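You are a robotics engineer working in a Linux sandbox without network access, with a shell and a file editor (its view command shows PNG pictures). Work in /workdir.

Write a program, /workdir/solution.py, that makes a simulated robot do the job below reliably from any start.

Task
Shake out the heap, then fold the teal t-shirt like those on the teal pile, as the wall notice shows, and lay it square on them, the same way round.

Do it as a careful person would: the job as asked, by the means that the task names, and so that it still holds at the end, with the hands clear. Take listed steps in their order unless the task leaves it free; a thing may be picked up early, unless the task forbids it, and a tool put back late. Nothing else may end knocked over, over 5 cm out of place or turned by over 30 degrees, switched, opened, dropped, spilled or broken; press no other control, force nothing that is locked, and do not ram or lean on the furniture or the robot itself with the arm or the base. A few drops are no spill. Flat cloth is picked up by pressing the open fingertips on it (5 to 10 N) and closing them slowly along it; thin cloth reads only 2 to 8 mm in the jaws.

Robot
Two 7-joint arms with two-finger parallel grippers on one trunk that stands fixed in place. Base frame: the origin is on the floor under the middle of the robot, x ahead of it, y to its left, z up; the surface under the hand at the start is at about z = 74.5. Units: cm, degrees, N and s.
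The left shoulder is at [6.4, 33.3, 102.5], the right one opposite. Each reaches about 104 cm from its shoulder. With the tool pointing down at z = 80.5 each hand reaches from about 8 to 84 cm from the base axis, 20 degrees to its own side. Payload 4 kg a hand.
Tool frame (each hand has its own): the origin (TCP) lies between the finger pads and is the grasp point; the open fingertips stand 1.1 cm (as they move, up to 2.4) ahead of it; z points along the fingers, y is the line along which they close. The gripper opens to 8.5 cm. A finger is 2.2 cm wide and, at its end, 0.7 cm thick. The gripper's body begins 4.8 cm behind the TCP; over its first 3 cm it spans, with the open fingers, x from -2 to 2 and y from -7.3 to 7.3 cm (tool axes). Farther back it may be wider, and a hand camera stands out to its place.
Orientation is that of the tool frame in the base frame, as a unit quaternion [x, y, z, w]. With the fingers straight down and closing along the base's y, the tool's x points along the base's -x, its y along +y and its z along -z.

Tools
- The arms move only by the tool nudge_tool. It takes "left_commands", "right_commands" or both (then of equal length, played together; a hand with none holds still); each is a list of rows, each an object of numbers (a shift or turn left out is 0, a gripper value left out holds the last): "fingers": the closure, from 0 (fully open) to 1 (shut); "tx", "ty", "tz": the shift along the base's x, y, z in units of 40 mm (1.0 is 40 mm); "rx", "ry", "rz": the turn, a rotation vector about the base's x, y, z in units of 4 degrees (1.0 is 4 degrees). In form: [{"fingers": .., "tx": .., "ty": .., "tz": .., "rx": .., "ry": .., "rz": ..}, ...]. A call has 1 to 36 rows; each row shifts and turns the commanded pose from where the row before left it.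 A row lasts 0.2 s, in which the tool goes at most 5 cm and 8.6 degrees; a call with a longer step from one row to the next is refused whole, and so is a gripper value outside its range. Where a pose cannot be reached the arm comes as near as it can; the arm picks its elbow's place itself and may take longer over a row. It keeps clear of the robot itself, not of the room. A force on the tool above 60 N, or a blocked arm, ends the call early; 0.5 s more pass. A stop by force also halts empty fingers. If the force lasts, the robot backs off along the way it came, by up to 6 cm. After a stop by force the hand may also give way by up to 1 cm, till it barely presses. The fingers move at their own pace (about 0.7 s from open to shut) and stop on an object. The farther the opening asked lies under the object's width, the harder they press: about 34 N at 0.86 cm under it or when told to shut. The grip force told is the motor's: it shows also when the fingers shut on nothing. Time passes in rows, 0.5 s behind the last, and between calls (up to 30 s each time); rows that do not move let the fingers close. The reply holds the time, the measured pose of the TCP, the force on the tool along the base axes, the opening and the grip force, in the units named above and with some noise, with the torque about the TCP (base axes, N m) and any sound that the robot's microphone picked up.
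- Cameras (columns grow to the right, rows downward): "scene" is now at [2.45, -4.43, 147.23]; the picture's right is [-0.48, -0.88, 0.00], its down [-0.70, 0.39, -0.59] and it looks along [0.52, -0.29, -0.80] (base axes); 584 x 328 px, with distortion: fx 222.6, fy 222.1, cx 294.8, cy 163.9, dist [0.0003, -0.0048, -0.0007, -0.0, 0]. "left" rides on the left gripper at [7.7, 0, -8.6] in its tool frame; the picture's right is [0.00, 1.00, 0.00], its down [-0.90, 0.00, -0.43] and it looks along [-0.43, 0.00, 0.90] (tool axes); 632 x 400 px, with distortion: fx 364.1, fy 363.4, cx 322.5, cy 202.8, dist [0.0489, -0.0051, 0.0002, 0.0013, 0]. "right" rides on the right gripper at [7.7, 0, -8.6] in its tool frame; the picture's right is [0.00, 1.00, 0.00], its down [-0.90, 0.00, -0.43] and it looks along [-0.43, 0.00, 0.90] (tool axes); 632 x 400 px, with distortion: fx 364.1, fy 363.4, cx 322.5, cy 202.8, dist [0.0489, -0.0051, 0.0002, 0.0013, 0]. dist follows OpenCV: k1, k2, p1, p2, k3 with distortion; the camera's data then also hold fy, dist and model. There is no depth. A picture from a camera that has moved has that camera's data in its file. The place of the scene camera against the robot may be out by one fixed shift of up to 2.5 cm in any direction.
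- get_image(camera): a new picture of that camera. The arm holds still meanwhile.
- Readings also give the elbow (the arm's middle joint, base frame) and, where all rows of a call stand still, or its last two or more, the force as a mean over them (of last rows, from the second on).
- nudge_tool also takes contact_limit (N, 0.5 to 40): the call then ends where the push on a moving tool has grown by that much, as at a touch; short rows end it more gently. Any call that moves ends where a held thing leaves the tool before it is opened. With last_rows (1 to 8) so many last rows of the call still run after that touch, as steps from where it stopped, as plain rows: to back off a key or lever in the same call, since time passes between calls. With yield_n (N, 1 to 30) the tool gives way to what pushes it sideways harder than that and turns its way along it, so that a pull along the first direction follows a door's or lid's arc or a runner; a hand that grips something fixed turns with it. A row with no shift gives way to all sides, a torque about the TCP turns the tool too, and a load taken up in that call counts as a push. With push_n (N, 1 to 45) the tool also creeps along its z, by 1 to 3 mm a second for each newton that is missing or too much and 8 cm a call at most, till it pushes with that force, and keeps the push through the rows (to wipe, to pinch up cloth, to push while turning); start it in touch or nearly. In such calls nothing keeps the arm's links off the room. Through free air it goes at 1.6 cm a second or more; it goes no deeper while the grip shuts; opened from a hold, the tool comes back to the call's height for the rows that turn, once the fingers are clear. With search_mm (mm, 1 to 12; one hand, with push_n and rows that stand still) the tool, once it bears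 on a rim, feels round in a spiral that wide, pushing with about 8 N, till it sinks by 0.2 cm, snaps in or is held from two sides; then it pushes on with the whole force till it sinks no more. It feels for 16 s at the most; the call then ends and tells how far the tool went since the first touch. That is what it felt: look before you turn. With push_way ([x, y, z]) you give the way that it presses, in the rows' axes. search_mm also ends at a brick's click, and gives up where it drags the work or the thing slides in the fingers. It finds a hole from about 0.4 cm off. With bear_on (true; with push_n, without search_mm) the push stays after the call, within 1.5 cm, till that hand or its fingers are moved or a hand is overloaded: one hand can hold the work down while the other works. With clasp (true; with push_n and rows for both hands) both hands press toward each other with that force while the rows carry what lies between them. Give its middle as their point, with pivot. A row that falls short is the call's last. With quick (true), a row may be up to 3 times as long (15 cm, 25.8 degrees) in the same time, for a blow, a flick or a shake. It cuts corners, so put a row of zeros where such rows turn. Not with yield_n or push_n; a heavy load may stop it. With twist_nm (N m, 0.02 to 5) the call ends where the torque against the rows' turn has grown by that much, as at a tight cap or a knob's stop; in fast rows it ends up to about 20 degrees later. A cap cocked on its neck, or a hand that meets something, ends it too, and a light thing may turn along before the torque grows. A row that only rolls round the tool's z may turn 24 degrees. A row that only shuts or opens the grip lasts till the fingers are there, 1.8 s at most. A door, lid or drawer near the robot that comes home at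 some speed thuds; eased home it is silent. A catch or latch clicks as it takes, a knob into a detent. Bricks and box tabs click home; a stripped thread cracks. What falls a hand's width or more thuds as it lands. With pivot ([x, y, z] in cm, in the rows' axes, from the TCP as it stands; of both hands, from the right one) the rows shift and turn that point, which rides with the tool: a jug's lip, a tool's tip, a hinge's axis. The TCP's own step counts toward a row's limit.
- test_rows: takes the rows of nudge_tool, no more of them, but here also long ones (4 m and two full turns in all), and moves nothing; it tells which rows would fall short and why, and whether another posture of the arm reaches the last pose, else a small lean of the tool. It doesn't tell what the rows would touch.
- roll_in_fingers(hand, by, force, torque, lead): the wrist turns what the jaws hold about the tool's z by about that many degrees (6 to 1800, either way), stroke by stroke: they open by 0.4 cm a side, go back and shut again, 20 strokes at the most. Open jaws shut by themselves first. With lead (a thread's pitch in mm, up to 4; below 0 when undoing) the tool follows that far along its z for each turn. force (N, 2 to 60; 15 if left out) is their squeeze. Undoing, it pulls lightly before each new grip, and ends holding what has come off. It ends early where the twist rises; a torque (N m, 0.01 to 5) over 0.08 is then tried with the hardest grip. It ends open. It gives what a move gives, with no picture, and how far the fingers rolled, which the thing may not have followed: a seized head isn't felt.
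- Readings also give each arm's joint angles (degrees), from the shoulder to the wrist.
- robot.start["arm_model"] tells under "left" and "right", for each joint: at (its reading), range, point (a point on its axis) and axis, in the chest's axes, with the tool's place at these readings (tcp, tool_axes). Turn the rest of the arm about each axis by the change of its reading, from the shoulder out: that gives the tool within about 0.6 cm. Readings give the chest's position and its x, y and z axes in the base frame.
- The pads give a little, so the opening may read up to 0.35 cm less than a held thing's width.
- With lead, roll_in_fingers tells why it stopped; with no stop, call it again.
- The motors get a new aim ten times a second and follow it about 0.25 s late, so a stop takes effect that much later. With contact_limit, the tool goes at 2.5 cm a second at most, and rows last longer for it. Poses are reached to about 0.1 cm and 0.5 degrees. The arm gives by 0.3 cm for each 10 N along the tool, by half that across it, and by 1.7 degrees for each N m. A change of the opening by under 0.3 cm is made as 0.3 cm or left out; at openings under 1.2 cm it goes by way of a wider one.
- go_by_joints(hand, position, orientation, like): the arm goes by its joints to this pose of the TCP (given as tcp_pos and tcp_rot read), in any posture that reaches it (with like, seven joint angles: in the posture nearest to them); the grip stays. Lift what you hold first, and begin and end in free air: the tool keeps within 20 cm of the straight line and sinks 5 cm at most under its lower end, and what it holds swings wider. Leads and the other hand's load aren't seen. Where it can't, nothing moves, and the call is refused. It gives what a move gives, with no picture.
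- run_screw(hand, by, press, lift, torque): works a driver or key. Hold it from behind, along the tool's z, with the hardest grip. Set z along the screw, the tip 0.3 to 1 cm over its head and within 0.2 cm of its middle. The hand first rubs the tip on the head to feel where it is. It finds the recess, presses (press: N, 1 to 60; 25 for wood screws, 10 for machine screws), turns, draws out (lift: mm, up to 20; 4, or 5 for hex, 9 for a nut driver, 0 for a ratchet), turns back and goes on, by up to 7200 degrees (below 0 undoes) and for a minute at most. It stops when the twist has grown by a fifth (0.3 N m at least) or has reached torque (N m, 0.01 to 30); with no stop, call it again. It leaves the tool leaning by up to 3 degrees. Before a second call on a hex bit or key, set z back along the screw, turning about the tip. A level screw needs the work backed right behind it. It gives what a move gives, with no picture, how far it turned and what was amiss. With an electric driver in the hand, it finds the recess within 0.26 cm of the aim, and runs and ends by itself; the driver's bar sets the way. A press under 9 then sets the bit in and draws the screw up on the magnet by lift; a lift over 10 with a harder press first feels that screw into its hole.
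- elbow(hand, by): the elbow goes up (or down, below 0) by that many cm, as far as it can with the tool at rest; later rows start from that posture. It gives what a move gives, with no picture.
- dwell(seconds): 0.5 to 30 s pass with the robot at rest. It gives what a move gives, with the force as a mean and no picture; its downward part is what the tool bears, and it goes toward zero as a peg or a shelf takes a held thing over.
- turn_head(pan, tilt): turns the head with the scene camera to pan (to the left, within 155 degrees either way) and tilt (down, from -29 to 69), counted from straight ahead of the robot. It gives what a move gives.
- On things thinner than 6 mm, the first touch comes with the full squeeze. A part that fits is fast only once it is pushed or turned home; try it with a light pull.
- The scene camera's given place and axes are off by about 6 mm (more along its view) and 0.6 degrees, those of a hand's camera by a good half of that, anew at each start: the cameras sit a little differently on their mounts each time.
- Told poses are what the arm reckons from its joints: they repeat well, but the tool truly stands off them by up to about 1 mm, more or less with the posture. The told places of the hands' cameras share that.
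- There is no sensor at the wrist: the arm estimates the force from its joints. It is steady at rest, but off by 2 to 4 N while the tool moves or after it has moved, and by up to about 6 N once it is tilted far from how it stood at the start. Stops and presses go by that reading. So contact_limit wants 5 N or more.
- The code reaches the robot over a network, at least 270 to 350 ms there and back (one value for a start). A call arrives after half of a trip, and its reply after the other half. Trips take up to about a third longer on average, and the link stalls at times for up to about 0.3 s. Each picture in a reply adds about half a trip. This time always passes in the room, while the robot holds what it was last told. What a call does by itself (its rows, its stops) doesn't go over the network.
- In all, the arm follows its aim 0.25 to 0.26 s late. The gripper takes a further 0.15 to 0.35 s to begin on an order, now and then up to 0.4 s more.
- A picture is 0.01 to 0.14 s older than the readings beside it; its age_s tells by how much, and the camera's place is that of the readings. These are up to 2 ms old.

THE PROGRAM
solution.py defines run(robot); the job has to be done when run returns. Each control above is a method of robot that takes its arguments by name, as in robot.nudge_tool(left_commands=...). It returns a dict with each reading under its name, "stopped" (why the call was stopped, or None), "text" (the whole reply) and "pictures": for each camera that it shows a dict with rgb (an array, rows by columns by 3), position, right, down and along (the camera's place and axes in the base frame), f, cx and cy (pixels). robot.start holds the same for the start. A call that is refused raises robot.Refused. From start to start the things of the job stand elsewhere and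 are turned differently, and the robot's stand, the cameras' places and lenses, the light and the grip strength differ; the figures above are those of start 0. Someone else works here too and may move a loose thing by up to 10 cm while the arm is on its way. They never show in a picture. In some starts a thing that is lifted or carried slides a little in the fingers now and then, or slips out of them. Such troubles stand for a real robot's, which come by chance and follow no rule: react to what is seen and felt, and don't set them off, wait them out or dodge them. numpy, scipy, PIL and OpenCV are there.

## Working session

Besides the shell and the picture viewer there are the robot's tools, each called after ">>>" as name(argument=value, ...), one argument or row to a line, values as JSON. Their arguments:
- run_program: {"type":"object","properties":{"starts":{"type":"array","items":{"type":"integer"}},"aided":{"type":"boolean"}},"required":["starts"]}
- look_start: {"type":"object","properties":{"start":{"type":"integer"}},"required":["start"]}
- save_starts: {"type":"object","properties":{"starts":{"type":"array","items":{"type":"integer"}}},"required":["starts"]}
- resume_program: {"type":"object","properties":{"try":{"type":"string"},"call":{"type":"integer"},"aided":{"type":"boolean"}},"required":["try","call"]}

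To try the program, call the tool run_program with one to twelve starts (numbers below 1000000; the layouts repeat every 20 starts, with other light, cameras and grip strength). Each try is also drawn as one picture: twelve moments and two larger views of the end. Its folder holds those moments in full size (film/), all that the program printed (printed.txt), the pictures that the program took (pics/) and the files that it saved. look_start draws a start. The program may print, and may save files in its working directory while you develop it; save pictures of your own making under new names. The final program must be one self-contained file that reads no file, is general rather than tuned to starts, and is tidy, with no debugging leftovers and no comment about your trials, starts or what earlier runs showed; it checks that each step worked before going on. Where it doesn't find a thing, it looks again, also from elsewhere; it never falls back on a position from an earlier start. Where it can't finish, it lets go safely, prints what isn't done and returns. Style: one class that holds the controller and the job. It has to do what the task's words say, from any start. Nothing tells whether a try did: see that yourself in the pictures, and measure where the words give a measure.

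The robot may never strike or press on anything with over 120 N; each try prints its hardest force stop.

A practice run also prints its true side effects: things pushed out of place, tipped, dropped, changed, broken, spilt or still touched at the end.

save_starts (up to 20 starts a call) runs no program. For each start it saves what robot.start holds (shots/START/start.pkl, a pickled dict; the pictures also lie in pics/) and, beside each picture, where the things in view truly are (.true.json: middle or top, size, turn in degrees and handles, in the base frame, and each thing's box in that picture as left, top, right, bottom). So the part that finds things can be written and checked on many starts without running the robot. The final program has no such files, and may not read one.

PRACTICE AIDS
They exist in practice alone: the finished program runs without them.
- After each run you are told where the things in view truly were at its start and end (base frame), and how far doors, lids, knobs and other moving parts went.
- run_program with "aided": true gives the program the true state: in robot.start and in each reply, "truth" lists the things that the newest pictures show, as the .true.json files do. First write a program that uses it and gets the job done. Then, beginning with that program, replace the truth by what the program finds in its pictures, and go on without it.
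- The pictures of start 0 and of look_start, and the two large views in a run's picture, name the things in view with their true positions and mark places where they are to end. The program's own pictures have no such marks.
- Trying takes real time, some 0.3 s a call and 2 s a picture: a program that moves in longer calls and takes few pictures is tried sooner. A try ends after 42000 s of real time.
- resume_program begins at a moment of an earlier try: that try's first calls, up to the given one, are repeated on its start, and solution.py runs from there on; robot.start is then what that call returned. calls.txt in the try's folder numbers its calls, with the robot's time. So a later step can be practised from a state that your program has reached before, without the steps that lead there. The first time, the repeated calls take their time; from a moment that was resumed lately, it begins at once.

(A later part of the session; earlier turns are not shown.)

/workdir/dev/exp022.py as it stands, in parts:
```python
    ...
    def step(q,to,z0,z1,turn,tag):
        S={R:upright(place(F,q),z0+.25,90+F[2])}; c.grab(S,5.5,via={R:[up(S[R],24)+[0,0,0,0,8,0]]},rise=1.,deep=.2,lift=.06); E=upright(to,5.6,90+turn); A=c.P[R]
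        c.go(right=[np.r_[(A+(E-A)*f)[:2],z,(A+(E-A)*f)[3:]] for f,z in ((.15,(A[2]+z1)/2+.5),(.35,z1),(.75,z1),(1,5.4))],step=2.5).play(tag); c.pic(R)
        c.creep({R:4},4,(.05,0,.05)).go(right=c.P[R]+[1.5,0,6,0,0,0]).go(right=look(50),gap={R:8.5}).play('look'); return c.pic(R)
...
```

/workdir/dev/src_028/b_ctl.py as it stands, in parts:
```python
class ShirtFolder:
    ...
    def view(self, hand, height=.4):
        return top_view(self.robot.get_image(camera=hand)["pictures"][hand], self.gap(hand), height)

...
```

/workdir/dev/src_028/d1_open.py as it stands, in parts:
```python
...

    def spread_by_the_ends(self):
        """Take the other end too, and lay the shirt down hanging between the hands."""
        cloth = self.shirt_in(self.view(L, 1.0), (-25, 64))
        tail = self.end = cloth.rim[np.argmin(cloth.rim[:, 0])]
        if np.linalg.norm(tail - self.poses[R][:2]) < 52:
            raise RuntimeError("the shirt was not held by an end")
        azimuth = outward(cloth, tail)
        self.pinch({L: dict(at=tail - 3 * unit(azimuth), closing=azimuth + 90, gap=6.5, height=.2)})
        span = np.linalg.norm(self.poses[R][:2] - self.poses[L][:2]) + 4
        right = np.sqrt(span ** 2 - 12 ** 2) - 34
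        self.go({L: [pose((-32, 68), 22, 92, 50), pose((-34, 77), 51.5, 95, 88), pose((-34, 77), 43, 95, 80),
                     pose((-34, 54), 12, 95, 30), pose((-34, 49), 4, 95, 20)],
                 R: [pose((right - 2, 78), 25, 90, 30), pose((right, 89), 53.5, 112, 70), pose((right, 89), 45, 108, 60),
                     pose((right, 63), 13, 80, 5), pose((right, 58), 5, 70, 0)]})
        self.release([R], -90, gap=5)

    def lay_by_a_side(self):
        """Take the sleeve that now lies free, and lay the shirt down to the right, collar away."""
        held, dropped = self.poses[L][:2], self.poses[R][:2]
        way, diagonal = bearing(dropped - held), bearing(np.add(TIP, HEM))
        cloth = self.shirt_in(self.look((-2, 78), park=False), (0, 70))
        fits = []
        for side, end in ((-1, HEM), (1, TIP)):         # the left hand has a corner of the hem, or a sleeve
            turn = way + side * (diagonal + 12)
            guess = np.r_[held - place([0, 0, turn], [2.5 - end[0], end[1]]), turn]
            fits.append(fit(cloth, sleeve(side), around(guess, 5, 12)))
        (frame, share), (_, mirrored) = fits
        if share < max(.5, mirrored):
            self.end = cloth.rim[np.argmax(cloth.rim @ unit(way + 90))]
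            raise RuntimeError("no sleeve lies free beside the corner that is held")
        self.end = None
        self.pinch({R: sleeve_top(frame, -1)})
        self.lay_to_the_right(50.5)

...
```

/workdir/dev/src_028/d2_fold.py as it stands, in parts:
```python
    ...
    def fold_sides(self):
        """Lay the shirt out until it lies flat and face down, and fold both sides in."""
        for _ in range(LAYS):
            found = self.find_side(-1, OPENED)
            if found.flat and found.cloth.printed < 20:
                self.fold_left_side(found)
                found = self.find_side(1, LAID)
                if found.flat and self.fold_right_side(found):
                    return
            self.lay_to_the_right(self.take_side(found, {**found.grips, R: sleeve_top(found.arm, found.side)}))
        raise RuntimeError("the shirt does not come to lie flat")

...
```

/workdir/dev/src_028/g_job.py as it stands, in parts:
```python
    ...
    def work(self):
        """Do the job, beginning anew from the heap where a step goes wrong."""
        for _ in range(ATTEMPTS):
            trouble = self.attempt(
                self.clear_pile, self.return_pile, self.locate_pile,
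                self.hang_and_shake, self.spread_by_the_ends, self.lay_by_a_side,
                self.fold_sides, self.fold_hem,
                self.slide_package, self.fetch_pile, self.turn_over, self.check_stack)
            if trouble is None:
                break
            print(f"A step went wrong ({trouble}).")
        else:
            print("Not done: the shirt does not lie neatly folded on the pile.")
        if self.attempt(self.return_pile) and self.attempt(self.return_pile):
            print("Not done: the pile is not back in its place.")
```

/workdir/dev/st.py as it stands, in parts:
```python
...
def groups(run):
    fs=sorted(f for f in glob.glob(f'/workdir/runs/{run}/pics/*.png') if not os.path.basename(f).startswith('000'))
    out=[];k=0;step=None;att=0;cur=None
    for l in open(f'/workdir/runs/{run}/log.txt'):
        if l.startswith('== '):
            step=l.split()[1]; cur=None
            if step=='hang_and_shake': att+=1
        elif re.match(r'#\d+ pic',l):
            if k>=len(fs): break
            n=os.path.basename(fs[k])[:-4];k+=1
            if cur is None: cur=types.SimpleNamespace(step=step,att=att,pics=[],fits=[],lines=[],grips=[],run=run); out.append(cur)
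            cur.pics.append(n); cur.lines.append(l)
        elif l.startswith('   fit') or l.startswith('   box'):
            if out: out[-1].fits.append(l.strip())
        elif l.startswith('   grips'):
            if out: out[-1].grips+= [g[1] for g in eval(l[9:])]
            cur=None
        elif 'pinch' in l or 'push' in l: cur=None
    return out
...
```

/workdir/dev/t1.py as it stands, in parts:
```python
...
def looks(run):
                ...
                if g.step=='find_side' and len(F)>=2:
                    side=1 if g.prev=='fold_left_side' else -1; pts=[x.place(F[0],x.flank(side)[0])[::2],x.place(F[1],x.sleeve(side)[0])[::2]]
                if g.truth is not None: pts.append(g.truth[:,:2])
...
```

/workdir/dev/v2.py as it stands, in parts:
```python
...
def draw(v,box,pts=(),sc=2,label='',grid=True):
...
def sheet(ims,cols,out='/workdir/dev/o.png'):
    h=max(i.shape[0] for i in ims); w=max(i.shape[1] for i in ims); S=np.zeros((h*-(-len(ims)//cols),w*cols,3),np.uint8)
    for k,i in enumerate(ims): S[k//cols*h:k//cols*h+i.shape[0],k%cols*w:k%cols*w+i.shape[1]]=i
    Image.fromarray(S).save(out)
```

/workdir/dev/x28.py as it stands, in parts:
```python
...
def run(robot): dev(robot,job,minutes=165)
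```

View /workdir/dev/o.png

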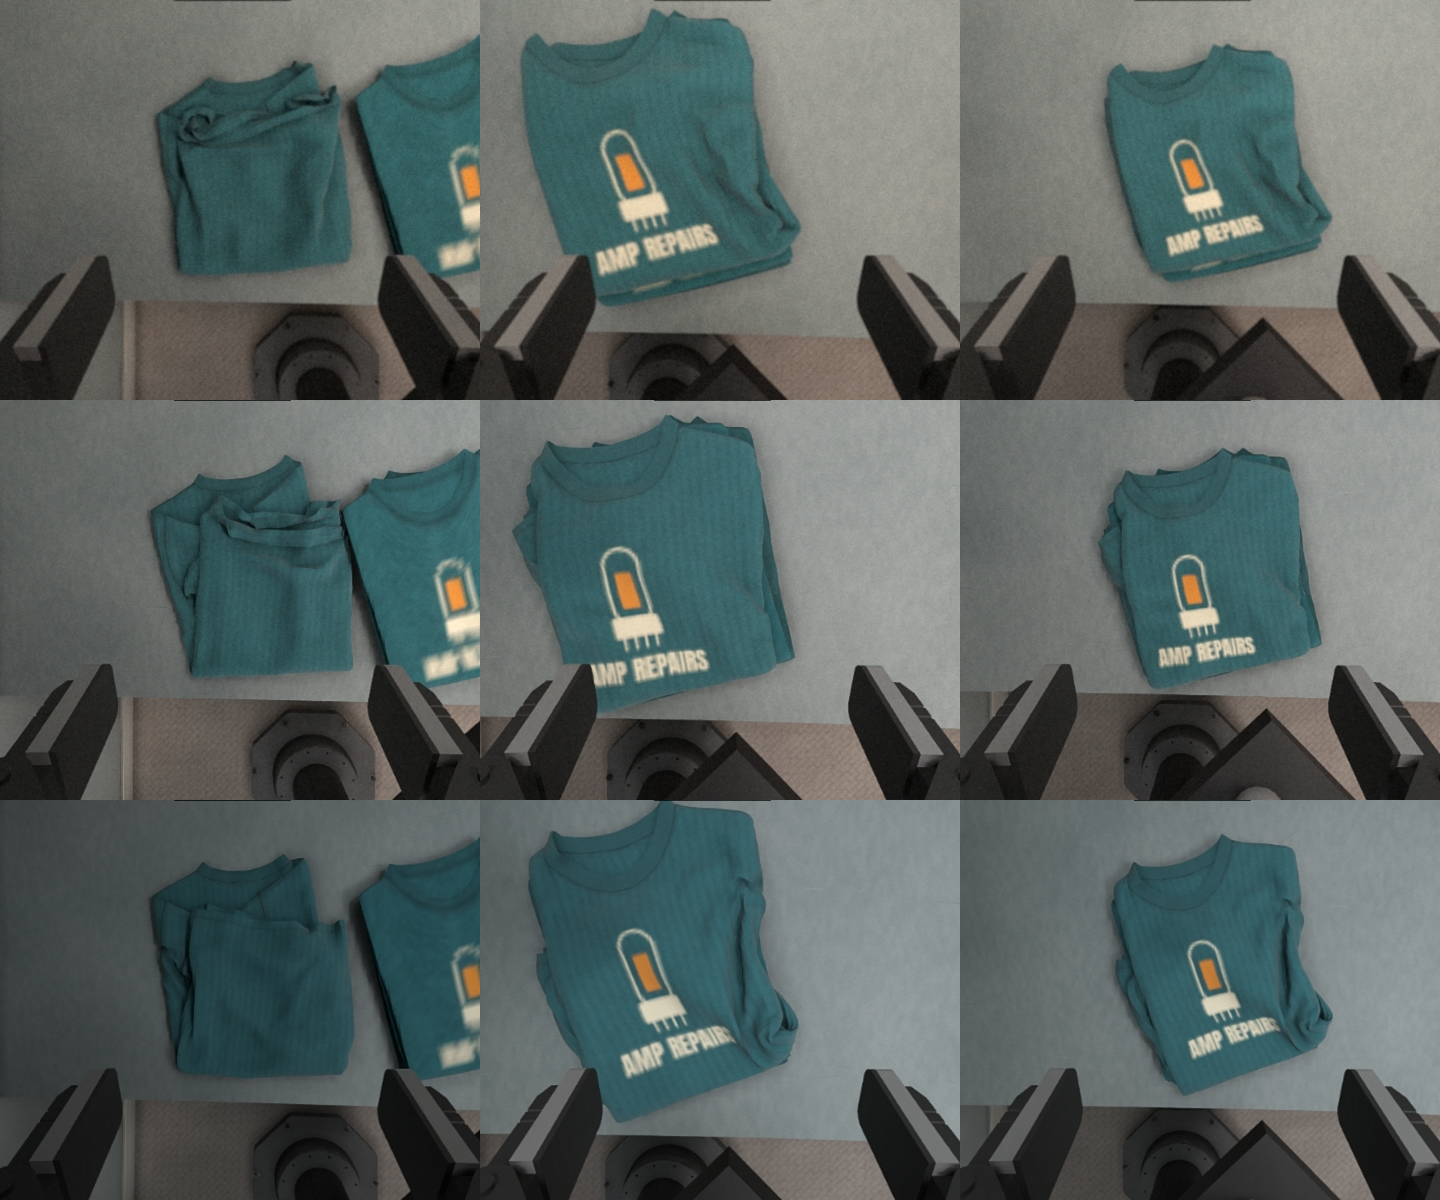

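```bash
cd /workdir/dev
cat st.py; for r in ../runs/028_*; do echo "### $r"; grep -E "^==|side |A step|Not done|LATE|fit lay_by" $r/log.txt | grep -v -E "clear_pile|return_pile|find_side$" | sed -e 's/== //' -e 's/hang_and_shake/HANG/;s/spread_by_the_ends/SPREAD/;s/lay_by_a_side/SIDE/;s/lay_to_the_right/LAY/;s/fold_left_side/FL/;s/fold_right_side/FR/;s/   side/s/;s/ flat / /;s/ printed / p/;s/ tucked / t/;s/ slack / s/;s/A step went wrong//;s/   fit SIDE \[[^]]*\]//' | tr '\n' '|' ; echo; done
```

```text
"""st.py: groups of pictures per step.  groups(run) -> list of (step, attempt, [file numbers], lines)"""
from v2 import *
import re
def groups(run):
    fs=sorted(f for f in glob.glob(f'/workdir/runs/{run}/pics/*.png') if not os.path.basename(f).startswith('000'))
    out=[];k=0;step=None;att=0;cur=None
    for l in open(f'/workdir/runs/{run}/log.txt'):
        if l.startswith('== '):
            step=l.split()[1]; cur=None
            if step=='hang_and_shake': att+=1
        elif re.match(r'#\d+ pic',l):
            if k>=len(fs): break
            n=os.path.basename(fs[k])[:-4];k+=1
            if cur is None: cur=types.SimpleNamespace(step=step,att=att,pics=[],fits=[],lines=[],grips=[],run=run); out.append(cur)
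            cur.pics.append(n); cur.lines.append(l)
        elif l.startswith('   fit') or l.startswith('   box'):
            if out: out[-1].fits.append(l.strip())
        elif l.startswith('   grips'):
            if out: out[-1].grips+= [g[1] for g in eval(l[9:])]
            cur=None
        elif 'pinch' in l or 'push' in l: cur=None
    return out
def view(g,h=.4): return x.merged([x.top_view(pic(g.run,n),8.5,h) for n in g.pics if 'scene' not in n])
def frames(g): return [np.array(re.search(r'\[([^\]]*)\]',f).group(1).split(),float) for f in g.fits]
### ../runs/028_start16
HANG|SPREAD|SIDE| 0.89| 0.28|LAY|   fit find_side [ 4.7 51.3  3.1] 0.91|   fit find_side [ 7.8 52.2  5. ] 0.73|s -1 True p0 t0.0 s0.1|FL|   fit find_side [-13.2  52.8  -1.3] 0.99|   fit find_side [-8.4 48.3  6.5] 0.66|s 1 True p0 t1.1 s1.6|FR|   fold_line FR [-28.4  53.1  -8.1] 0.68|LAY|   fit find_side [ 1.1 57.1 -5.8] 0.81|   fit find_side [ -5.2  50.4 -17.6] 0.77|s -1 True p0 t1.0 s2.5|FL|   fit find_side [-19.7  61.3 -10.5] 0.63|   fit find_side [-12.1  47.8   1.9] 0.61|s 1 False p0 t0.4 s2.5|LAY|   fit find_side [ 2.1 55.  -1.9] 0.95|   fit find_side [-12.9  45.9 -18.2] 0.76|s -1 False p0 t0 s2.5|LAY|   fit find_side [-3.4 52.8 -6.4] 0.97|   fit find_side [ -8.1  47.1 -12.8] 0.75|s -1 True p109 t0 s2.5|LAY|   fit find_side [ -1.8  53.2 -12.5] 0.92|   fit find_side [ -9.4  48.8 -19.7] 0.55|s -1 False p0 t3.7 s2.5|LAY|let_go| (fold sides: the shirt does not come to lie flat).|HANG|SPREAD|SIDE| 0.54| 0.75|let_go|let_go| (lay by a side: no sleeve lies free beside the corner that is held).|Not done: the shirt does not lie neatly folded on the pile.|
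### ../runs/028_start17
HANG|SPREAD|SIDE| 0.9| 0.29|LAY|   fit find_side [ 4.2 47.2 -2.7] 0.97|   fit find_side [ 5.6 47.4 -0.2] 0.76|s -1 True p3 t0 s0.8|FL|   fit find_side [-14.7  55.1  -8.2] 0.89|   fit find_side [-8.1 45.8  4.1] 0.67|s 1 True p0 t0.9 s2.5|FR|   fold_line FR [-29.   57.2  -4.5] 0.58|fold_hem|let_go|let_go| (fold hem: the sides are not folded in neatly).|HANG|SPREAD|SIDE| 0.34| 0.93|let_go| (lay by a side: no sleeve lies free beside the corner that is held).|Not done: the shirt does not lie neatly folded on the pile.|
### ../runs/028_start18
HANG|SPREAD|SIDE| 0.81| 0.41|LAY|   fit find_side [ 3.3 52.3  3.4] 0.86|   fit find_side [ 4.1 51.   4.6] 0.81|s -1 True p0 t0.2 s1.9|FL|   fit find_side [-13.   51.4  -4.3] 0.98|   fit find_side [-16.5  50.6  -7.3] 0.89|s 1 True p0 t1.0 s2.5|FR|   fold_line FR [-28.9  52.6  -3.7] 0.42|fold_hem|slide_package|fetch_pile|turn_over|check_stack|
### ../runs/028_start19
HANG|SPREAD|SIDE| 0.83| 0.31|let_go| (lay by a side: the fingers did not get hold of the cloth).|HANG|SPREAD|SIDE| 0.9| 0.34|LAY|   fit find_side [ 5.4 50.1  2.7] 0.96|   fit find_side [11.  47.1  4.4] 0.69|s -1 True p0 t0 s2.5|FL|   fit find_side [-13.1  52.9  -2.4] 0.96|   fit find_side [-8.2 44.7  5.2] 0.37|let_go|let_go| (fold sides: the shirt does not lie open).|Not done: the shirt does not lie neatly folded on the pile.|
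### ../runs/028_start20
HANG|SPREAD|SIDE| 0.69| 0.31|LAY|   fit find_side [ 3.6 52.2  3.1] 0.98|   fit find_side [ 0.3 50.5 -1.2] 0.91|s -1 True p0 t0.4 s0.0|FL|   fit find_side [-13.3  52.1  -5.7] 0.97|   fit find_side [-10.2  50.6  -2.4] 0.92|s 1 True p0 t0.2 s0.0|FR|   fold_line FR [-28.4  53.7  -3.1] 0.57|LAY|   fit find_side [-0.2 54.6 -1.3] 0.89|   fit find_side [-2.  52.7 -2.9] 0.9|s -1 True p0 t0.2 s1.3|FL|   fit find_side [-16.3  55.5 -10.2] 0.89|   fit find_side [-11.3  50.2  -3.3] 0.95|s 1 True p0 t0 s1.9|FR|   fold_line FR [-28.4  57.7  -4.5] 0.85|fold_hem|slide_package|fetch_pile|turn_over|check_stack|
### ../runs/028_start21
HANG|SPREAD|SIDE| 0.89| 0.3|LAY|   fit find_side [ 4.8 46.6 -2.6] 0.98|   fit find_side [ 4.8 44.4 -3. ] 0.77|s -1 True p0 t0.3 s2.1|FL|   fit find_side [-12.8  52.5  -0.7] 0.98|   fit find_side [-8.  43.6  8. ] 0.43|let_go|let_go| (fold sides: the shirt does not lie open).|HANG|SPREAD|SIDE| 0.63| 0.46|LAY|   fit find_side [ 9.1 67.5 36.5] 0.65|   fit find_side [25.9 52.7 33.1] 0.27|let_go| (fold sides: the shirt does not lie open).|Not done: the shirt does not lie neatly folded on the pile.|
### ../runs/028_start22
HANG|SPREAD|SIDE| 0.91| 0.33|LAY|   fit find_side [ 4.2 50.5  3. ] 0.92|   fit find_side [ 4.9 50.8  3.6] 0.83|s -1 True p0 t0.1 s0.0|FL|   fit find_side [-13.4  52.2  -4.6] 0.99|   fit find_side [-5.3 47.3  6.3] 0.66|s 1 True p0 t1.3 s1.0|FR|   fold_line FR [-28.2  53.4  -4.1] 0.56|fold_hem|let_go|let_go| (fold hem: the sides are not folded in neatly).|HANG|SPREAD|SIDE| 0.54| 0.79|let_go|let_go| (lay by a side: no sleeve lies free beside the corner that is held).|Not done: the shirt does not lie neatly folded on the pile.|
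### ../runs/028_start23
HANG|SPREAD|SIDE| 0.65| 0.3|LAY|   fit find_side [ 4.3 53.3 -2.2] 0.93|   fit find_side [-1.1 46.  -8. ] 0.78|s -1 False p5 t0 s2.5|LAY|   fit find_side [ 0.1 53.  -8.1] 0.99|   fit find_side [  0.8  46.2 -14.4] 0.72|s -1 True p110 t0 s2.5|LAY|   fit find_side [ -4.4  52.8 -15.9] 0.99|   fit find_side [  2.2  47.  -13.9] 0.78|s -1 True p4 t0.1 s2.5|FL|   fit find_side [-22.2  61.9 -18.3] 0.65|   fit find_side [-11.4  40.3   0.5] 0.5|s 1 False p0 t0.7 s2.5|LAY|   fit find_side [ 4.7 55.   0.9] 0.86|   fit find_side [ -8.7  43.9 -18. ] 0.51|s -1 False p4 t0 s2.5|LAY|   fit find_side [ -1.1  52.7 -15.3] 0.68|   fit find_side [  1.5  45.2 -12.5] 0.71|s -1 False p52 t2.2 s2.5|LAY|let_go| (fold sides: the shirt does not come to lie flat).|HANG|SPREAD|let_go| (spread by the ends: the shirt was not held by an end).|Not done: the shirt does not lie neatly folded on the pile.|
### ../runs/028_start26
HANG|SPREAD|SIDE| 0.81| 0.28|LAY|   fit find_side [ 5.1 51.6  6.2] 0.94|   fit find_side [ 4.3 50.5  4.2] 0.82|s -1 True p0 t0 s0.1|FL|   fit find_side [-14.8  52.5  -6.6] 0.94|   fit find_side [-13.   51.5  -4.4] 0.97|s 1 True p0 t0.4 s0.0|FR|   fold_line FR [-28.6  54.1  -3.8] 0.75|fold_hem|slide_package|fetch_pile|turn_over|check_stack|
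### ../runs/028_start28
HANG|SPREAD|SIDE| 0.78| 0.31|LAY|   fit find_side [ 7.8 49.   1.9] 0.96|   fit find_side [ 9.6 44.2  6. ] 0.87|s -1 False p0 t0.2 s2.5|LAY|   fit find_side [-2.8 48.7 -6.6] 0.98|   fit find_side [ 3.3 48.5 -0.9] 0.73|s -1 True p112 t2.5 s2.5|LAY|   fit find_side [ -4.8  53.9 -12. ] 0.88|   fit find_side [ -7.6  53.1 -22.7] 0.59|s -1 False p0 t0.5 s0.0|LAY|   fit find_side [ -6.4  54.7 -26.1] 0.97|   fit find_side [  3.8  50.4 -14.4] 0.69|s -1 False p74 t1.3 s2.5|LAY|   fit find_side [ -5.6  54.  -21.4] 0.92|   fit find_side [ -6.1  50.9 -22.7] 0.65|s -1 True p0 t3.1 s2.5|FL|   fit find_side [-14.4  54.6   3. ] 0.63|   fit find_side [-17.3  48.7   0.6] 0.72|s 1 False p0 t0.2 s2.5|LAY|let_go| (fold sides: the shirt does not come to lie flat).|HANG|SPREAD|SIDE| 0.4| 0.79|let_go|let_go| (lay by a side: no sleeve lies free beside the corner that is held).|Not done: the shirt does not lie neatly folded on the pile.|
### ../runs/028_start32
HANG|SPREAD|SIDE| 0.87| 0.31|LAY|   fit find_side [ 3.3 51.7  3.4] 0.96|   fit find_side [ 1.6 50.9  1.5] 0.86|s -1 True p0 t0 s0.0|FL|   fit find_side [-12.7  51.4  -4.5] 0.94|   fit find_side [-12.9  51.6  -4.1] 0.94|s 1 True p0 t1.1 s0.0|FR|   fold_line FR [-28.8  52.7  -3.2] 0.31|LAY|   fit find_side [-1.4 53.2 -4.2] 0.98|   fit find_side [-1.5 54.4 -2.2] 0.71|s -1 True p0 t0.3 s0.0|FL|   fit find_side [-14.6  53.5  -8.1] 0.91|   fit find_side [-8.5 46.8  3.5] 0.34|let_go|let_go| (fold sides: the shirt does not lie open).|HANG|SPREAD|let_go| (spread by the ends: the shirt was not held by an end).|Not done: the shirt does not lie neatly folded on the pile.|
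### ../runs/028_start33
HANG|SPREAD|SIDE| 0.87| 0.26|LAY|   fit find_side [10.6 55.3  9.3] 0.84|   fit find_side [11.  47.7  6.6] 0.77|s -1 False p0 t0.2 s2.5|LAY|   fit find_side [ 2.7 53.  -2.7] 0.77|   fit find_side [ -1.9  43.5 -10.3] 0.72|s -1 False p109 t0 s2.5|LAY|   fit find_side [  3.1  50.7 -14.3] 0.6|   fit find_side [  0.5  45.1 -18.2] 0.66|s -1 False p0 t1.3 s2.5|LAY|   fit find_side [ -1.6  50.2 -17.2] 0.9|   fit find_side [  7.   47.3 -13.1] 0.57|s -1 False p72 t2.6 s2.5|LAY|   fit find_side [ 3.1 54.9 -4.6] 0.83|   fit find_side [  4.6  47.6 -10.2] 0.51|s -1 False p0 t1.5 s2.5|LAY|let_go| (fold sides: the shirt does not come to lie flat).|HANG|SPREAD|SIDE| 0.76| 0.4|LAY|   fit find_side [16.3 56.9 15.2] 0.72|   fit find_side [20.4 49.  13.7] 0.71|s -1 False p0 t0 s2.5|LAY|   fit find_side [  1.2  52.  -10.6] 0.98|   fit find_side [ 8.  42.8 -8.7] 0.65|s -1 False p108 t0 s2.5|LAY|LATE|
```

```bash
cd /workdir/dev; cat v2.py; cat > t2.py <<'E'
"""t2.py run:call ... : top views of the looks that begin at (or just after) these calls"""
from t1 import *
def get(spec):
    r,c=spec.split(':'); r=r if '_' in r else f'028_start{r}'
    return next(g for g in looks(r) if g.call>=int(c))
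if __name__=='__main__':
    ims=[]
    for s in sys.argv[1:]:
        g=get(s); ims.append(draw(view(g,float(os.environ.get('H',.4))),eval(os.environ.get('BOX','(-48,42,40,121)')),[g.truth[:,:2]] if g.truth is not None and os.environ.get('T') else [],sc=float(os.environ.get('SC',1)),label=f"{g.run[9:]}#{g.call} {g.prev}"))
    sheet(ims,int(os.environ.get('C',4)))
E
python3 -c "
from t1 import *
for k in (16,17,18,19,20,21,22,23,26,28,32,33):
    print(k,[(g.call,(g.prev or '')[:6]+'>'+g.step[:6]) for g in looks(f'028_start{k}') if g.step in('find_side','fold_hem','slide_package')])
"
```

```text
"""viewer for the final-style code: from v2 import *; x = module of src/*"""
import glob,json,types,os,sys
import numpy as np,cv2
from PIL import Image
x=types.ModuleType('x'); exec(''.join(open(f).read() for f in sorted(glob.glob('/workdir/dev/src/[a-y]*_*.py'))),x.__dict__)
np.set_printoptions(precision=1,suppress=True,linewidth=170)
def pic(run,n):
    f=glob.glob(f'/workdir/runs/{run}/pics/{n:03d}_*.png') if isinstance(n,int) else [f'/workdir/runs/{run}/pics/{n}.png']
    p=json.load(open(f[0][:-4]+'.json')); p['rgb']=np.array(Image.open(f[0]).convert('RGB')); return p
def draw(v,box,pts=(),sc=2,label='',grid=True):
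    im=np.where(v.seen[...,None],v.rgb,v.rgb*.4); im=(255*(im/255)**.75).clip(0,255).astype(np.uint8)
    c=lambda p:(np.asarray(p)-x.MAP_CORNER)*x.PIXELS
    (a,b),(d,e)=c((box[0],box[2])).astype(int),c((box[1],box[3])).astype(int); im=cv2.resize(im[b:e,a:d],None,fx=sc,fy=sc,interpolation=cv2.INTER_CUBIC)[::-1].copy()
    q=lambda p:(int((p[0]-box[0])*4*sc+sc/2),int(im.shape[0]-(p[1]-box[2])*4*sc-sc/2))
    if grid:
        for u in range(-60,100,10): cv2.line(im,q((u,box[2])),q((u,box[2]+1)),(0,0,0)); cv2.putText(im,str(u),q((u,box[2]+1)),0,.35,(0,0,0))
        for w in range(40,121,10): cv2.line(im,q((box[0],w)),q((box[0]+1,w)),(0,0,0)); cv2.putText(im,str(w),q((box[0]+1,w)),0,.35,(0,0,0))
    for k,P in enumerate(pts):
        P=np.atleast_2d(P)
        for p in P: cv2.circle(im,q(p),1 if len(P)>8 else 3,[(255,0,0),(255,255,0),(255,0,255),(255,255,255)][k%4],-1)
    cv2.putText(im,label,(30,12),0,.45,(0,0,160)); return im
def sheet(ims,cols,out='/workdir/dev/o.png'):
    h=max(i.shape[0] for i in ims); w=max(i.shape[1] for i in ims); S=np.zeros((h*-(-len(ims)//cols),w*cols,3),np.uint8)
    for k,i in enumerate(ims): S[k//cols*h:k//cols*h+i.shape[0],k%cols*w:k%cols*w+i.shape[1]]=i
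    Image.fromarray(S).save(out)
16 [(24, 'lay_to>find_s'), (35, 'fold_l>find_s'), (49, 'lay_to>find_s'), (59, 'fold_l>find_s'), (70, 'lay_to>find_s'), (79, 'lay_to>find_s'), (89, 'lay_to>find_s')]
17 [(28, 'lay_to>find_s'), (38, 'fold_l>find_s'), (47, 'fold_r>fold_h')]
18 [(27, 'lay_to>find_s'), (38, 'fold_l>find_s'), (47, 'fold_r>fold_h'), (56, 'fold_h>slide_')]
19 [(64, 'lay_to>find_s'), (75, 'fold_l>find_s')]
20 [(28, 'lay_to>find_s'), (38, 'fold_l>find_s'), (49, 'lay_to>find_s'), (59, 'fold_l>find_s'), (68, 'fold_r>fold_h'), (77, 'fold_h>slide_')]
21 [(23, 'lay_to>find_s'), (33, 'fold_l>find_s'), (61, 'lay_to>find_s')]
22 [(27, 'lay_to>find_s'), (37, 'fold_l>find_s'), (45, 'fold_r>fold_h')]
23 [(31, 'lay_to>find_s'), (41, 'lay_to>find_s'), (50, 'lay_to>find_s'), (60, 'fold_l>find_s'), (70, 'lay_to>find_s'), (79, 'lay_to>find_s')]
26 [(27, 'lay_to>find_s'), (38, 'fold_l>find_s'), (47, 'fold_r>fold_h'), (56, 'fold_h>slide_')]
28 [(26, 'lay_to>find_s'), (35, 'lay_to>find_s'), (44, 'lay_to>find_s'), (54, 'lay_to>find_s'), (63, 'lay_to>find_s'), (73, 'fold_l>find_s')]
32 [(27, 'lay_to>find_s'), (39, 'fold_l>find_s'), (49, 'lay_to>find_s'), (60, 'fold_l>find_s')]
33 [(25, 'lay_to>find_s'), (35, 'lay_to>find_s'), (44, 'lay_to>find_s'), (53, 'lay_to>find_s'), (63, 'lay_to>find_s'), (95, 'lay_to>find_s'), (106, 'lay_to>find_s'), (115, 'lay_to>find_s')]
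```

```bash
cd /workdir/dev; BOX="(-42,46,42,121)" SC=1.1 C=4 python3 t2.py 16:24 17:28 18:27 19:64 20:28 21:23 22:27 26:27 32:27 20:49 32:49 23:31
```

```text
(no output)
```

View /workdir/dev/o.png

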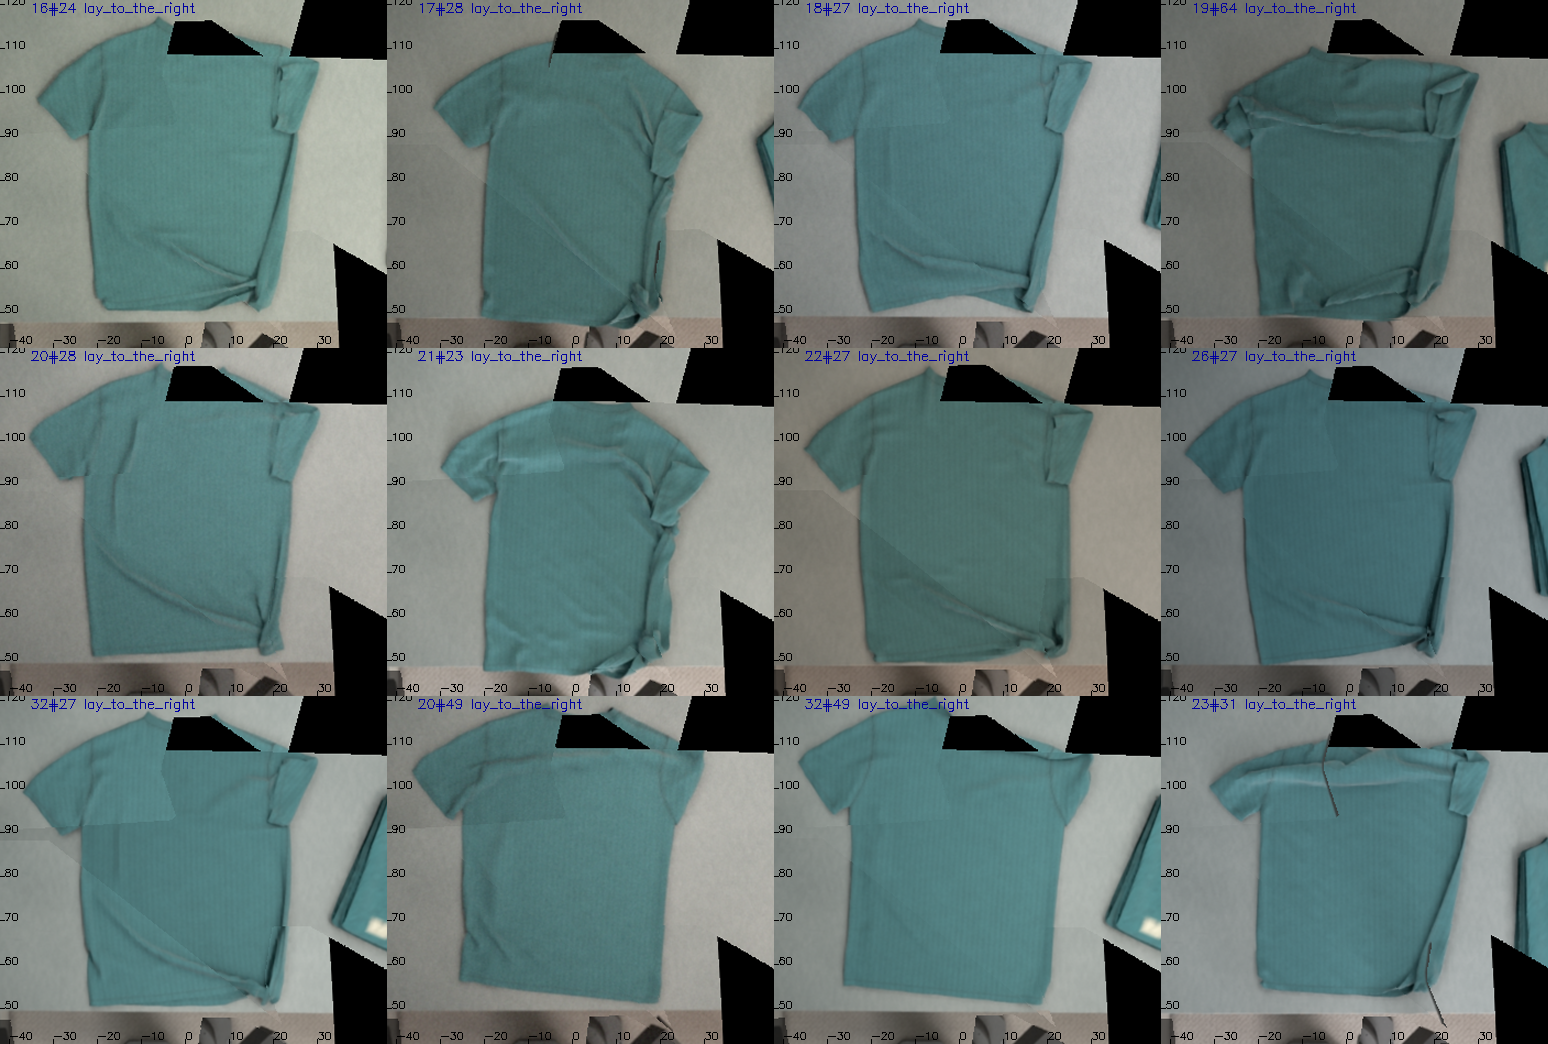

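```bash
cd /workdir/dev; BOX="(-42,36,42,121)" SC=1.15 C=4 python3 t2.py 16:35 17:38 18:38 19:75 20:38 21:33 22:37 26:38 32:39 20:59 32:60 16:59
```

```text
(no output)
```

View /workdir/dev/o.png

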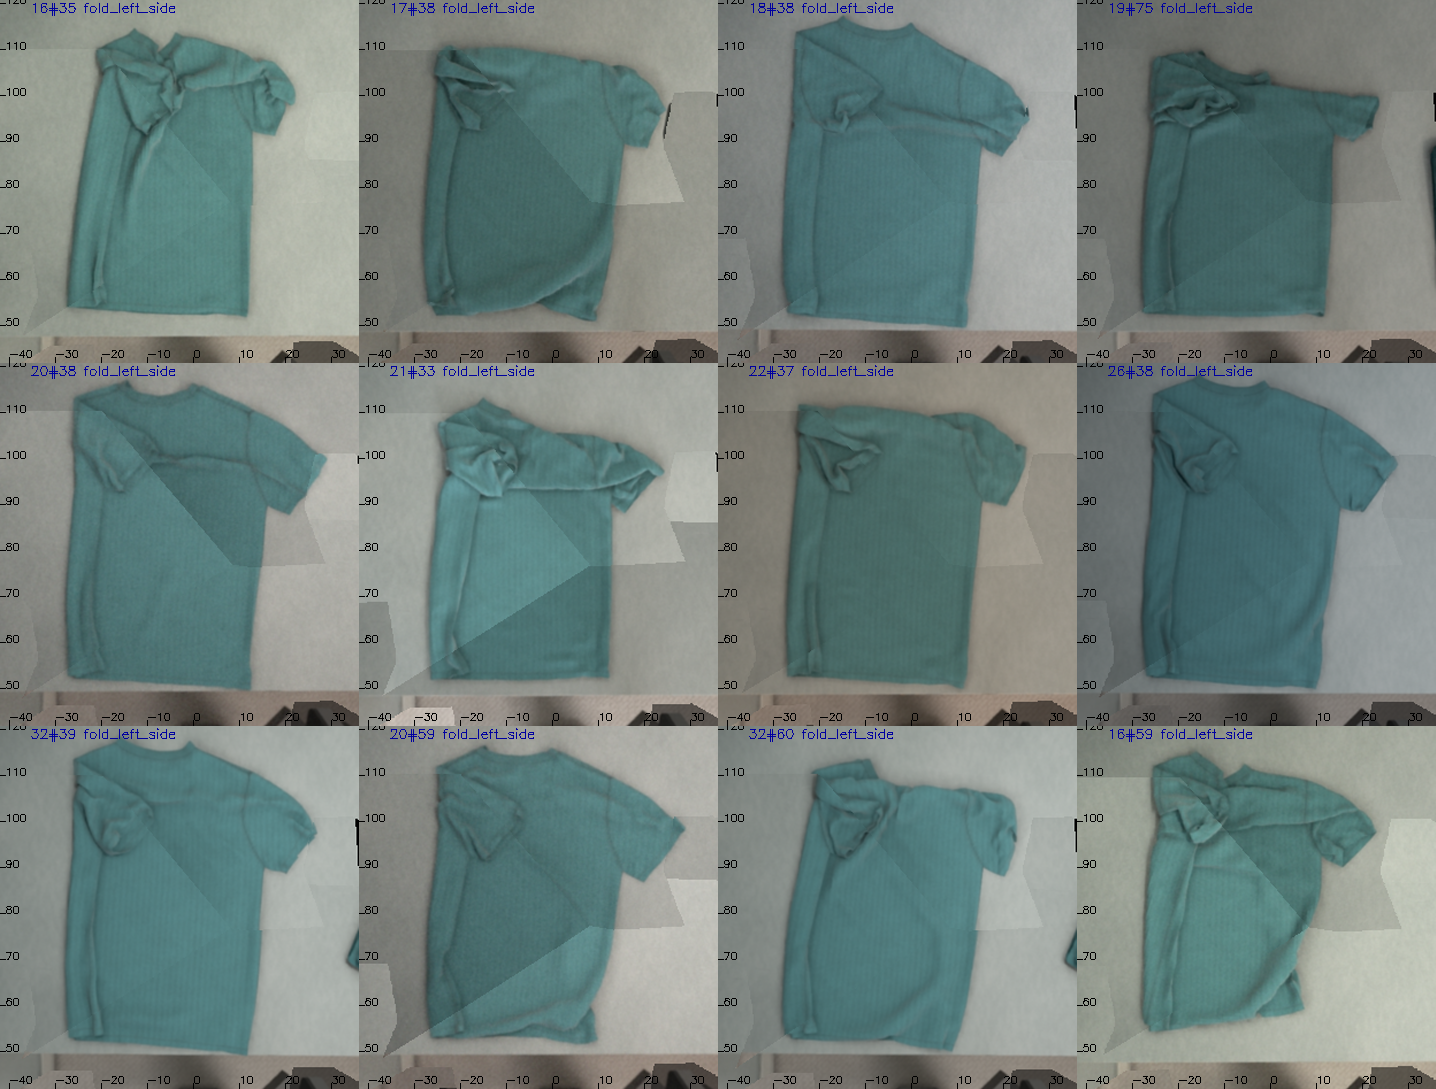

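```bash
cd /workdir/dev; H=.8 BOX="(-36,14,43,121)" SC=1.5 C=5 python3 t2.py 18:47 20:68 26:47 17:47 22:45; cp o.png o1.png;  H=1.2 BOX="(-36,14,43,95)" SC=1.5 C=5 python3 t2.py 18:56 20:77 26:56; python3 -c "
import cv2,numpy as np
cv2.imwrite('o.png',np.vstack([cv2.imread('o1.png'),cv2.imread('o.png')]))"; grep -A14 "== fold_hem" ../runs/028_start26/log.txt | cut -c1-220
```

```text
== fold_hem
#46[145.0|4669] look<fold_hem(35) L[-28.  38.  16.] F[-1  2 -1] g2.24 q39,31,-8,90,4,44,2 R[-12.   96.9  50.9] F[ 1  2 -1] g8.51 q-16,37,-8,28,23,74,-31
#47 pic right shirt [[-8.2, 49.9, 1.1], [-20.3, 53.0, 1.9], [-10.4, 102.3, 1.5], [-21.3, 101.9, 1.7]] neck [ -7.8 115.5   0.2] open 0.52 top 4.3
#48[147.4|4678] look<fold_hem(5) R[-12.   77.   51.1] F[0 1 0] g8.51
#49 pic right
#50[150.0|4686] look<fold_hem(5) R[-12.   57.   50.9] F[0 2 0] g8.51
#51 pic right
   box fold_hem [-11.8  83.8  -2.5] [27.86, 66.75]
   fold_line <genexpr> [-27.5  51.1  -3. ] 0.36
   fold_line <genexpr> [ 0.8 49.9 -2.2] 0.36
   grips [('l', [-25.4, 53.8], [0.0, 6.0, 177.0]), ('r', [-1.2, 51.5], [0.0, 6.0, 177.0])]
#52[154.8|4729] pinch<fold_hem(16) L[-25.3  53.8   0.2] F[-2  1  4] g4.03 q51,70,14,38,-15,67,-83 R[-1.1 51.6  0. ] F[ 1 -1 11] g4.13 q-3,32,-3,134,29,12,14
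#53[156.9|4846] pinch<fold_hem(6) L[-25.3  53.9   1.8] F[-1  2 -1] g0.38 R[-1.  51.7  1.8] F[0 2 0] g0.16
== slide_package
#54[162.9|5214] look<find_package(25) L[-24.7  74.1   3.2] F[-2  2 -1] g2.21 q50,78,14,28,-19,34,-82 R[ 0.1 74.2  3.1] F[ 0 -2  3] g2.18 q-31,56,-8,67,0,76,68
```

View /workdir/dev/o.png

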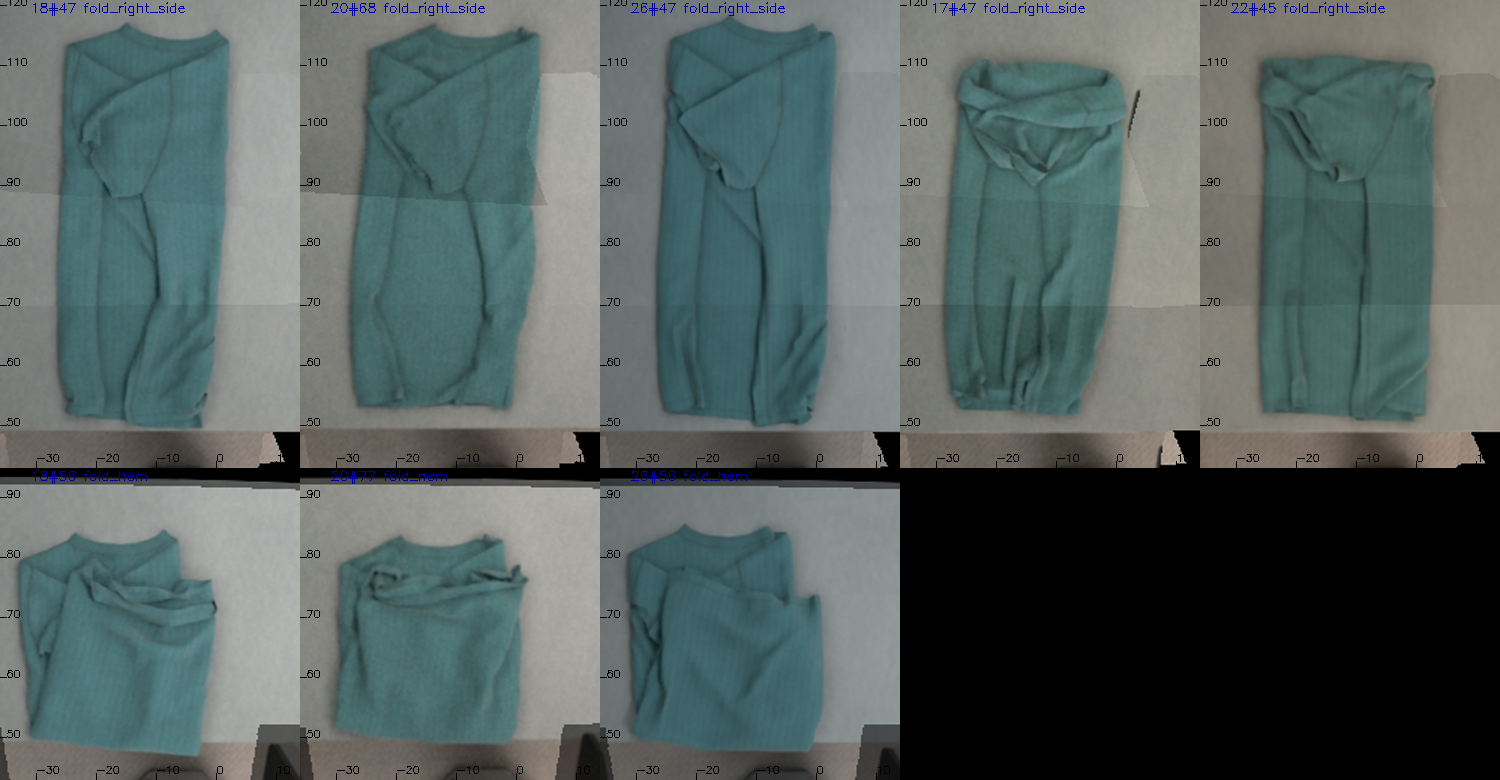

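```bash
cd /workdir/dev; grep -E "^#[0-9]+\[.*\||^==" ../runs/028_start26/log.txt | sed -E 's/ q[-0-9,]+//g; s/F\[[^]]*\] //g' | cut -c1-120
```

```text
== clear_pile
== return_pile
#2[7.6|22] look<find_pile(26) L[-28.   37.9  16. ] g8.51 R[59.9 71.1 51. ] g8.51
== hang_and_shake
#6[17.6|56] look<find_heap(15) R[-9.9 69.  51. ] g8.51
#9[22.4|72] look<find_heap(1) R[-11.2  67.4  51.1] g8.51
#11[26.7|141] pinch<hang_and_shake(14) R[-1.  68.1 -0.3] g6.08
#12[29.3|357] pinch<hang_and_shake(6) R[-0.8 68.3  1.4] g0.45
#13[33.8|702] hang_and_shake<attempt(18) R[-36.1  67.9  80. ] g0.38
#14[38.8|939] hang_and_shake<attempt(12) R[-35.9  68.1  80.1] g0.38
#15[44.8|1240] hang_and_shake<attempt(25) L[-31.   52.   29.9] g8.51 R[31.  63.9 11.1] g0.38
== spread_by_the_ends
#17[48.2|1414] pinch<spread_by_the_ends(10) L[-31.5  65.7   0.5] g6.56
#18[51.1|1567] pinch<spread_by_the_ends(6) L[-31.3  65.8   2.1] g0.58
== lay_by_a_side
#19[56.4|1829] look<lay_by_a_side(21) L[-34.1  56.9  15.9] g0.58 R[31.3 66.3 17. ] g0.35
#20[62.2|2137] look<lay_by_a_side(21) L[-33.9  49.    3.9] g0.58 R[-1.9 71.9 51. ] g8.51
#22[66.6|2362] pinch<lay_by_a_side(14) R[-9.8 84.  -0.1] g5.57
#23[68.9|2486] pinch<lay_by_a_side(6) R[-9.4 83.9  1.5] g0.19
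#24[70.7|2586] pinch<lay_by_a_side(1) R[-9.6 83.9  1.8] g0.19
== lay_to_the_right
== find_side
#25[79.0|2979] look<find_side(33) L[-2.9 55.4 20.9] g0.58 R[  5.9 104.8  24.3] g0.19
#26[86.7|3193] look<find_side(33) L[-28.1  38.   16.1] g4.51 R[-16.2  56.3  50.8] g8.48
#28[89.4|3204] look<find_side(6) R[ 0.2 77.  51. ] g8.48
#30[92.2|3213] look<find_side(6) R[-17.7  98.7  51.1] g8.48
== fold_left_side
#33[98.5|3264] pinch<take_side(14) L[-18.6  52.2   0.2] g4.61 R[-35.6  98.1   0.7] g4.51
#34[100.7|3411] pinch<take_side(6) L[-18.8  52.1   1. ] g0.32 R[-35.2  97.9   1.5] g0.26
#35[106.6|3733] fold_left_side<fold_sides(21) L[13.3 56.  58.8] g0.32 R[ 27.4 100.4  73.8] g0.26
#36[111.7|3971] fold_left_side<fold_sides(21) L[-31.4  56.    3.5] g0.32 R[-40.5 103.5  11.5] g0.26
== find_side
#37[120.4|4226] look<find_side(35) L[-28.   38.   16.1] g2.21 R[ 2.1 55.1 51.5] g8.51
#39[123.8|4237] look<find_side(6) R[-12.   76.9  51.1] g8.51
#41[127.2|4248] look<find_side(6) R[ 7.9 97.  50.9] g8.51
== fold_right_side
#44[134.9|4295] pinch<take_side(14) L[ 9.8 53.1  0.3] g4.54 R[26.4 99.5  0.1] g4.54
#45[136.9|4390] pinch<take_side(6) L[ 9.9 52.9  1.1] g0.26 R[26.5 99.4  1.1] g0.32
== fold_hem
#46[145.0|4669] look<fold_hem(35) L[-28.  38.  16.] g2.24 R[-12.   96.9  50.9] g8.51
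#48[147.4|4678] look<fold_hem(5) R[-12.   77.   51.1] g8.51
#50[150.0|4686] look<fold_hem(5) R[-12.   57.   50.9] g8.51
#52[154.8|4729] pinch<fold_hem(16) L[-25.3  53.8   0.2] g4.03 R[-1.1 51.6  0. ] g4.13
#53[156.9|4846] pinch<fold_hem(6) L[-25.3  53.9   1.8] g0.38 R[-1.  51.7  1.8] g0.16
== slide_package
#54[162.9|5214] look<find_package(25) L[-24.7  74.1   3.2] g2.21 R[ 0.1 74.2  3.1] g2.18
#55[168.5|5360] look<find_package(24) L[-28.   38.   15.9] g2.21 R[-12.   60.   51.1] g8.48
#58[174.7|5430] slide_package<attempt(13) L[-25.3  52.4   1.2] g1.89 R[-24.6  71.8   1.3] g2.05
== fetch_pile
#59[179.0|5601] look<find_package(17) L[-28.   37.8  15.7] g1.89 R[-22.4  66.5  50.7] g8.51
#61[184.6|5618] look<find_pile(17) R[54.7 78.1 51. ] g8.51
#64[195.8|5664] push_pile<move_pile(33) R[35.1 81.3 -0.8] g8.51
#65[199.3|5676] look<find_pile(13) R[17.2 69.4 51.1] g8.51
#67[205.2|5701] push_pile<move_pile(22) R[30.1 77.  -0.9] g8.51
#68[209.3|5713] look<find_pile(13) R[11.4 68.6 51. ] g8.51
== turn_over
#70[212.4|5725] look<turn_over(7) R[-21.8  65.8  51. ] g8.51
#72[216.8|5787] pinch<turn_over(14) L[-31.6  56.2   1. ] g5.57 R[-36.2  76.    1. ] g5.57
#73[217.9|5851] bear<pinch(1) L[-31.9  56.2   0.4] g5.73 R[-36.4  76.    0.8] g5.70
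#74[218.9|5917] bear<pinch(1) L[-31.6  56.3  -0.2] g5.79
#75[219.9|5978] bear<pinch(1) L[-31.6  56.3  -0.4] g5.82
#76[221.5|6087] bear<pinch(1) L[-31.6  56.3  -0.5] g5.82
#77[224.1|6286] pinch<turn_over(6) L[-31.1  56.2   0.8] g0.83 R[-35.5  76.1   1.6] g0.61
#80[230.4|6836] turn_over<attempt(17) L[23.5 63.2  5.7] g0.70 R[22.5 83.3  6. ] g0.45
== check_stack
#83[237.3|7134] look<check_stack(25) L[-28.   37.9  15.9] g2.24 R[11.6 68.4 51. ] g8.51
#86[245.5|7162] attempt(4) R[21.7 68.5 39. ] g8.51
#88[248.5|7171] attempt(5) R[ 1.9 68.6 39.1] g8.51
== return_pile
#90[251.4|7181] look<find_pile(4) R[11.6 68.6 50.9] g8.51
#92[259.7|7401] push_pile<move_pile(33) R[37.2 83.7 -0.4] g8.51
#93[263.3|7442] look<find_pile(14) R[54.6 78.1 51. ] g8.51
```

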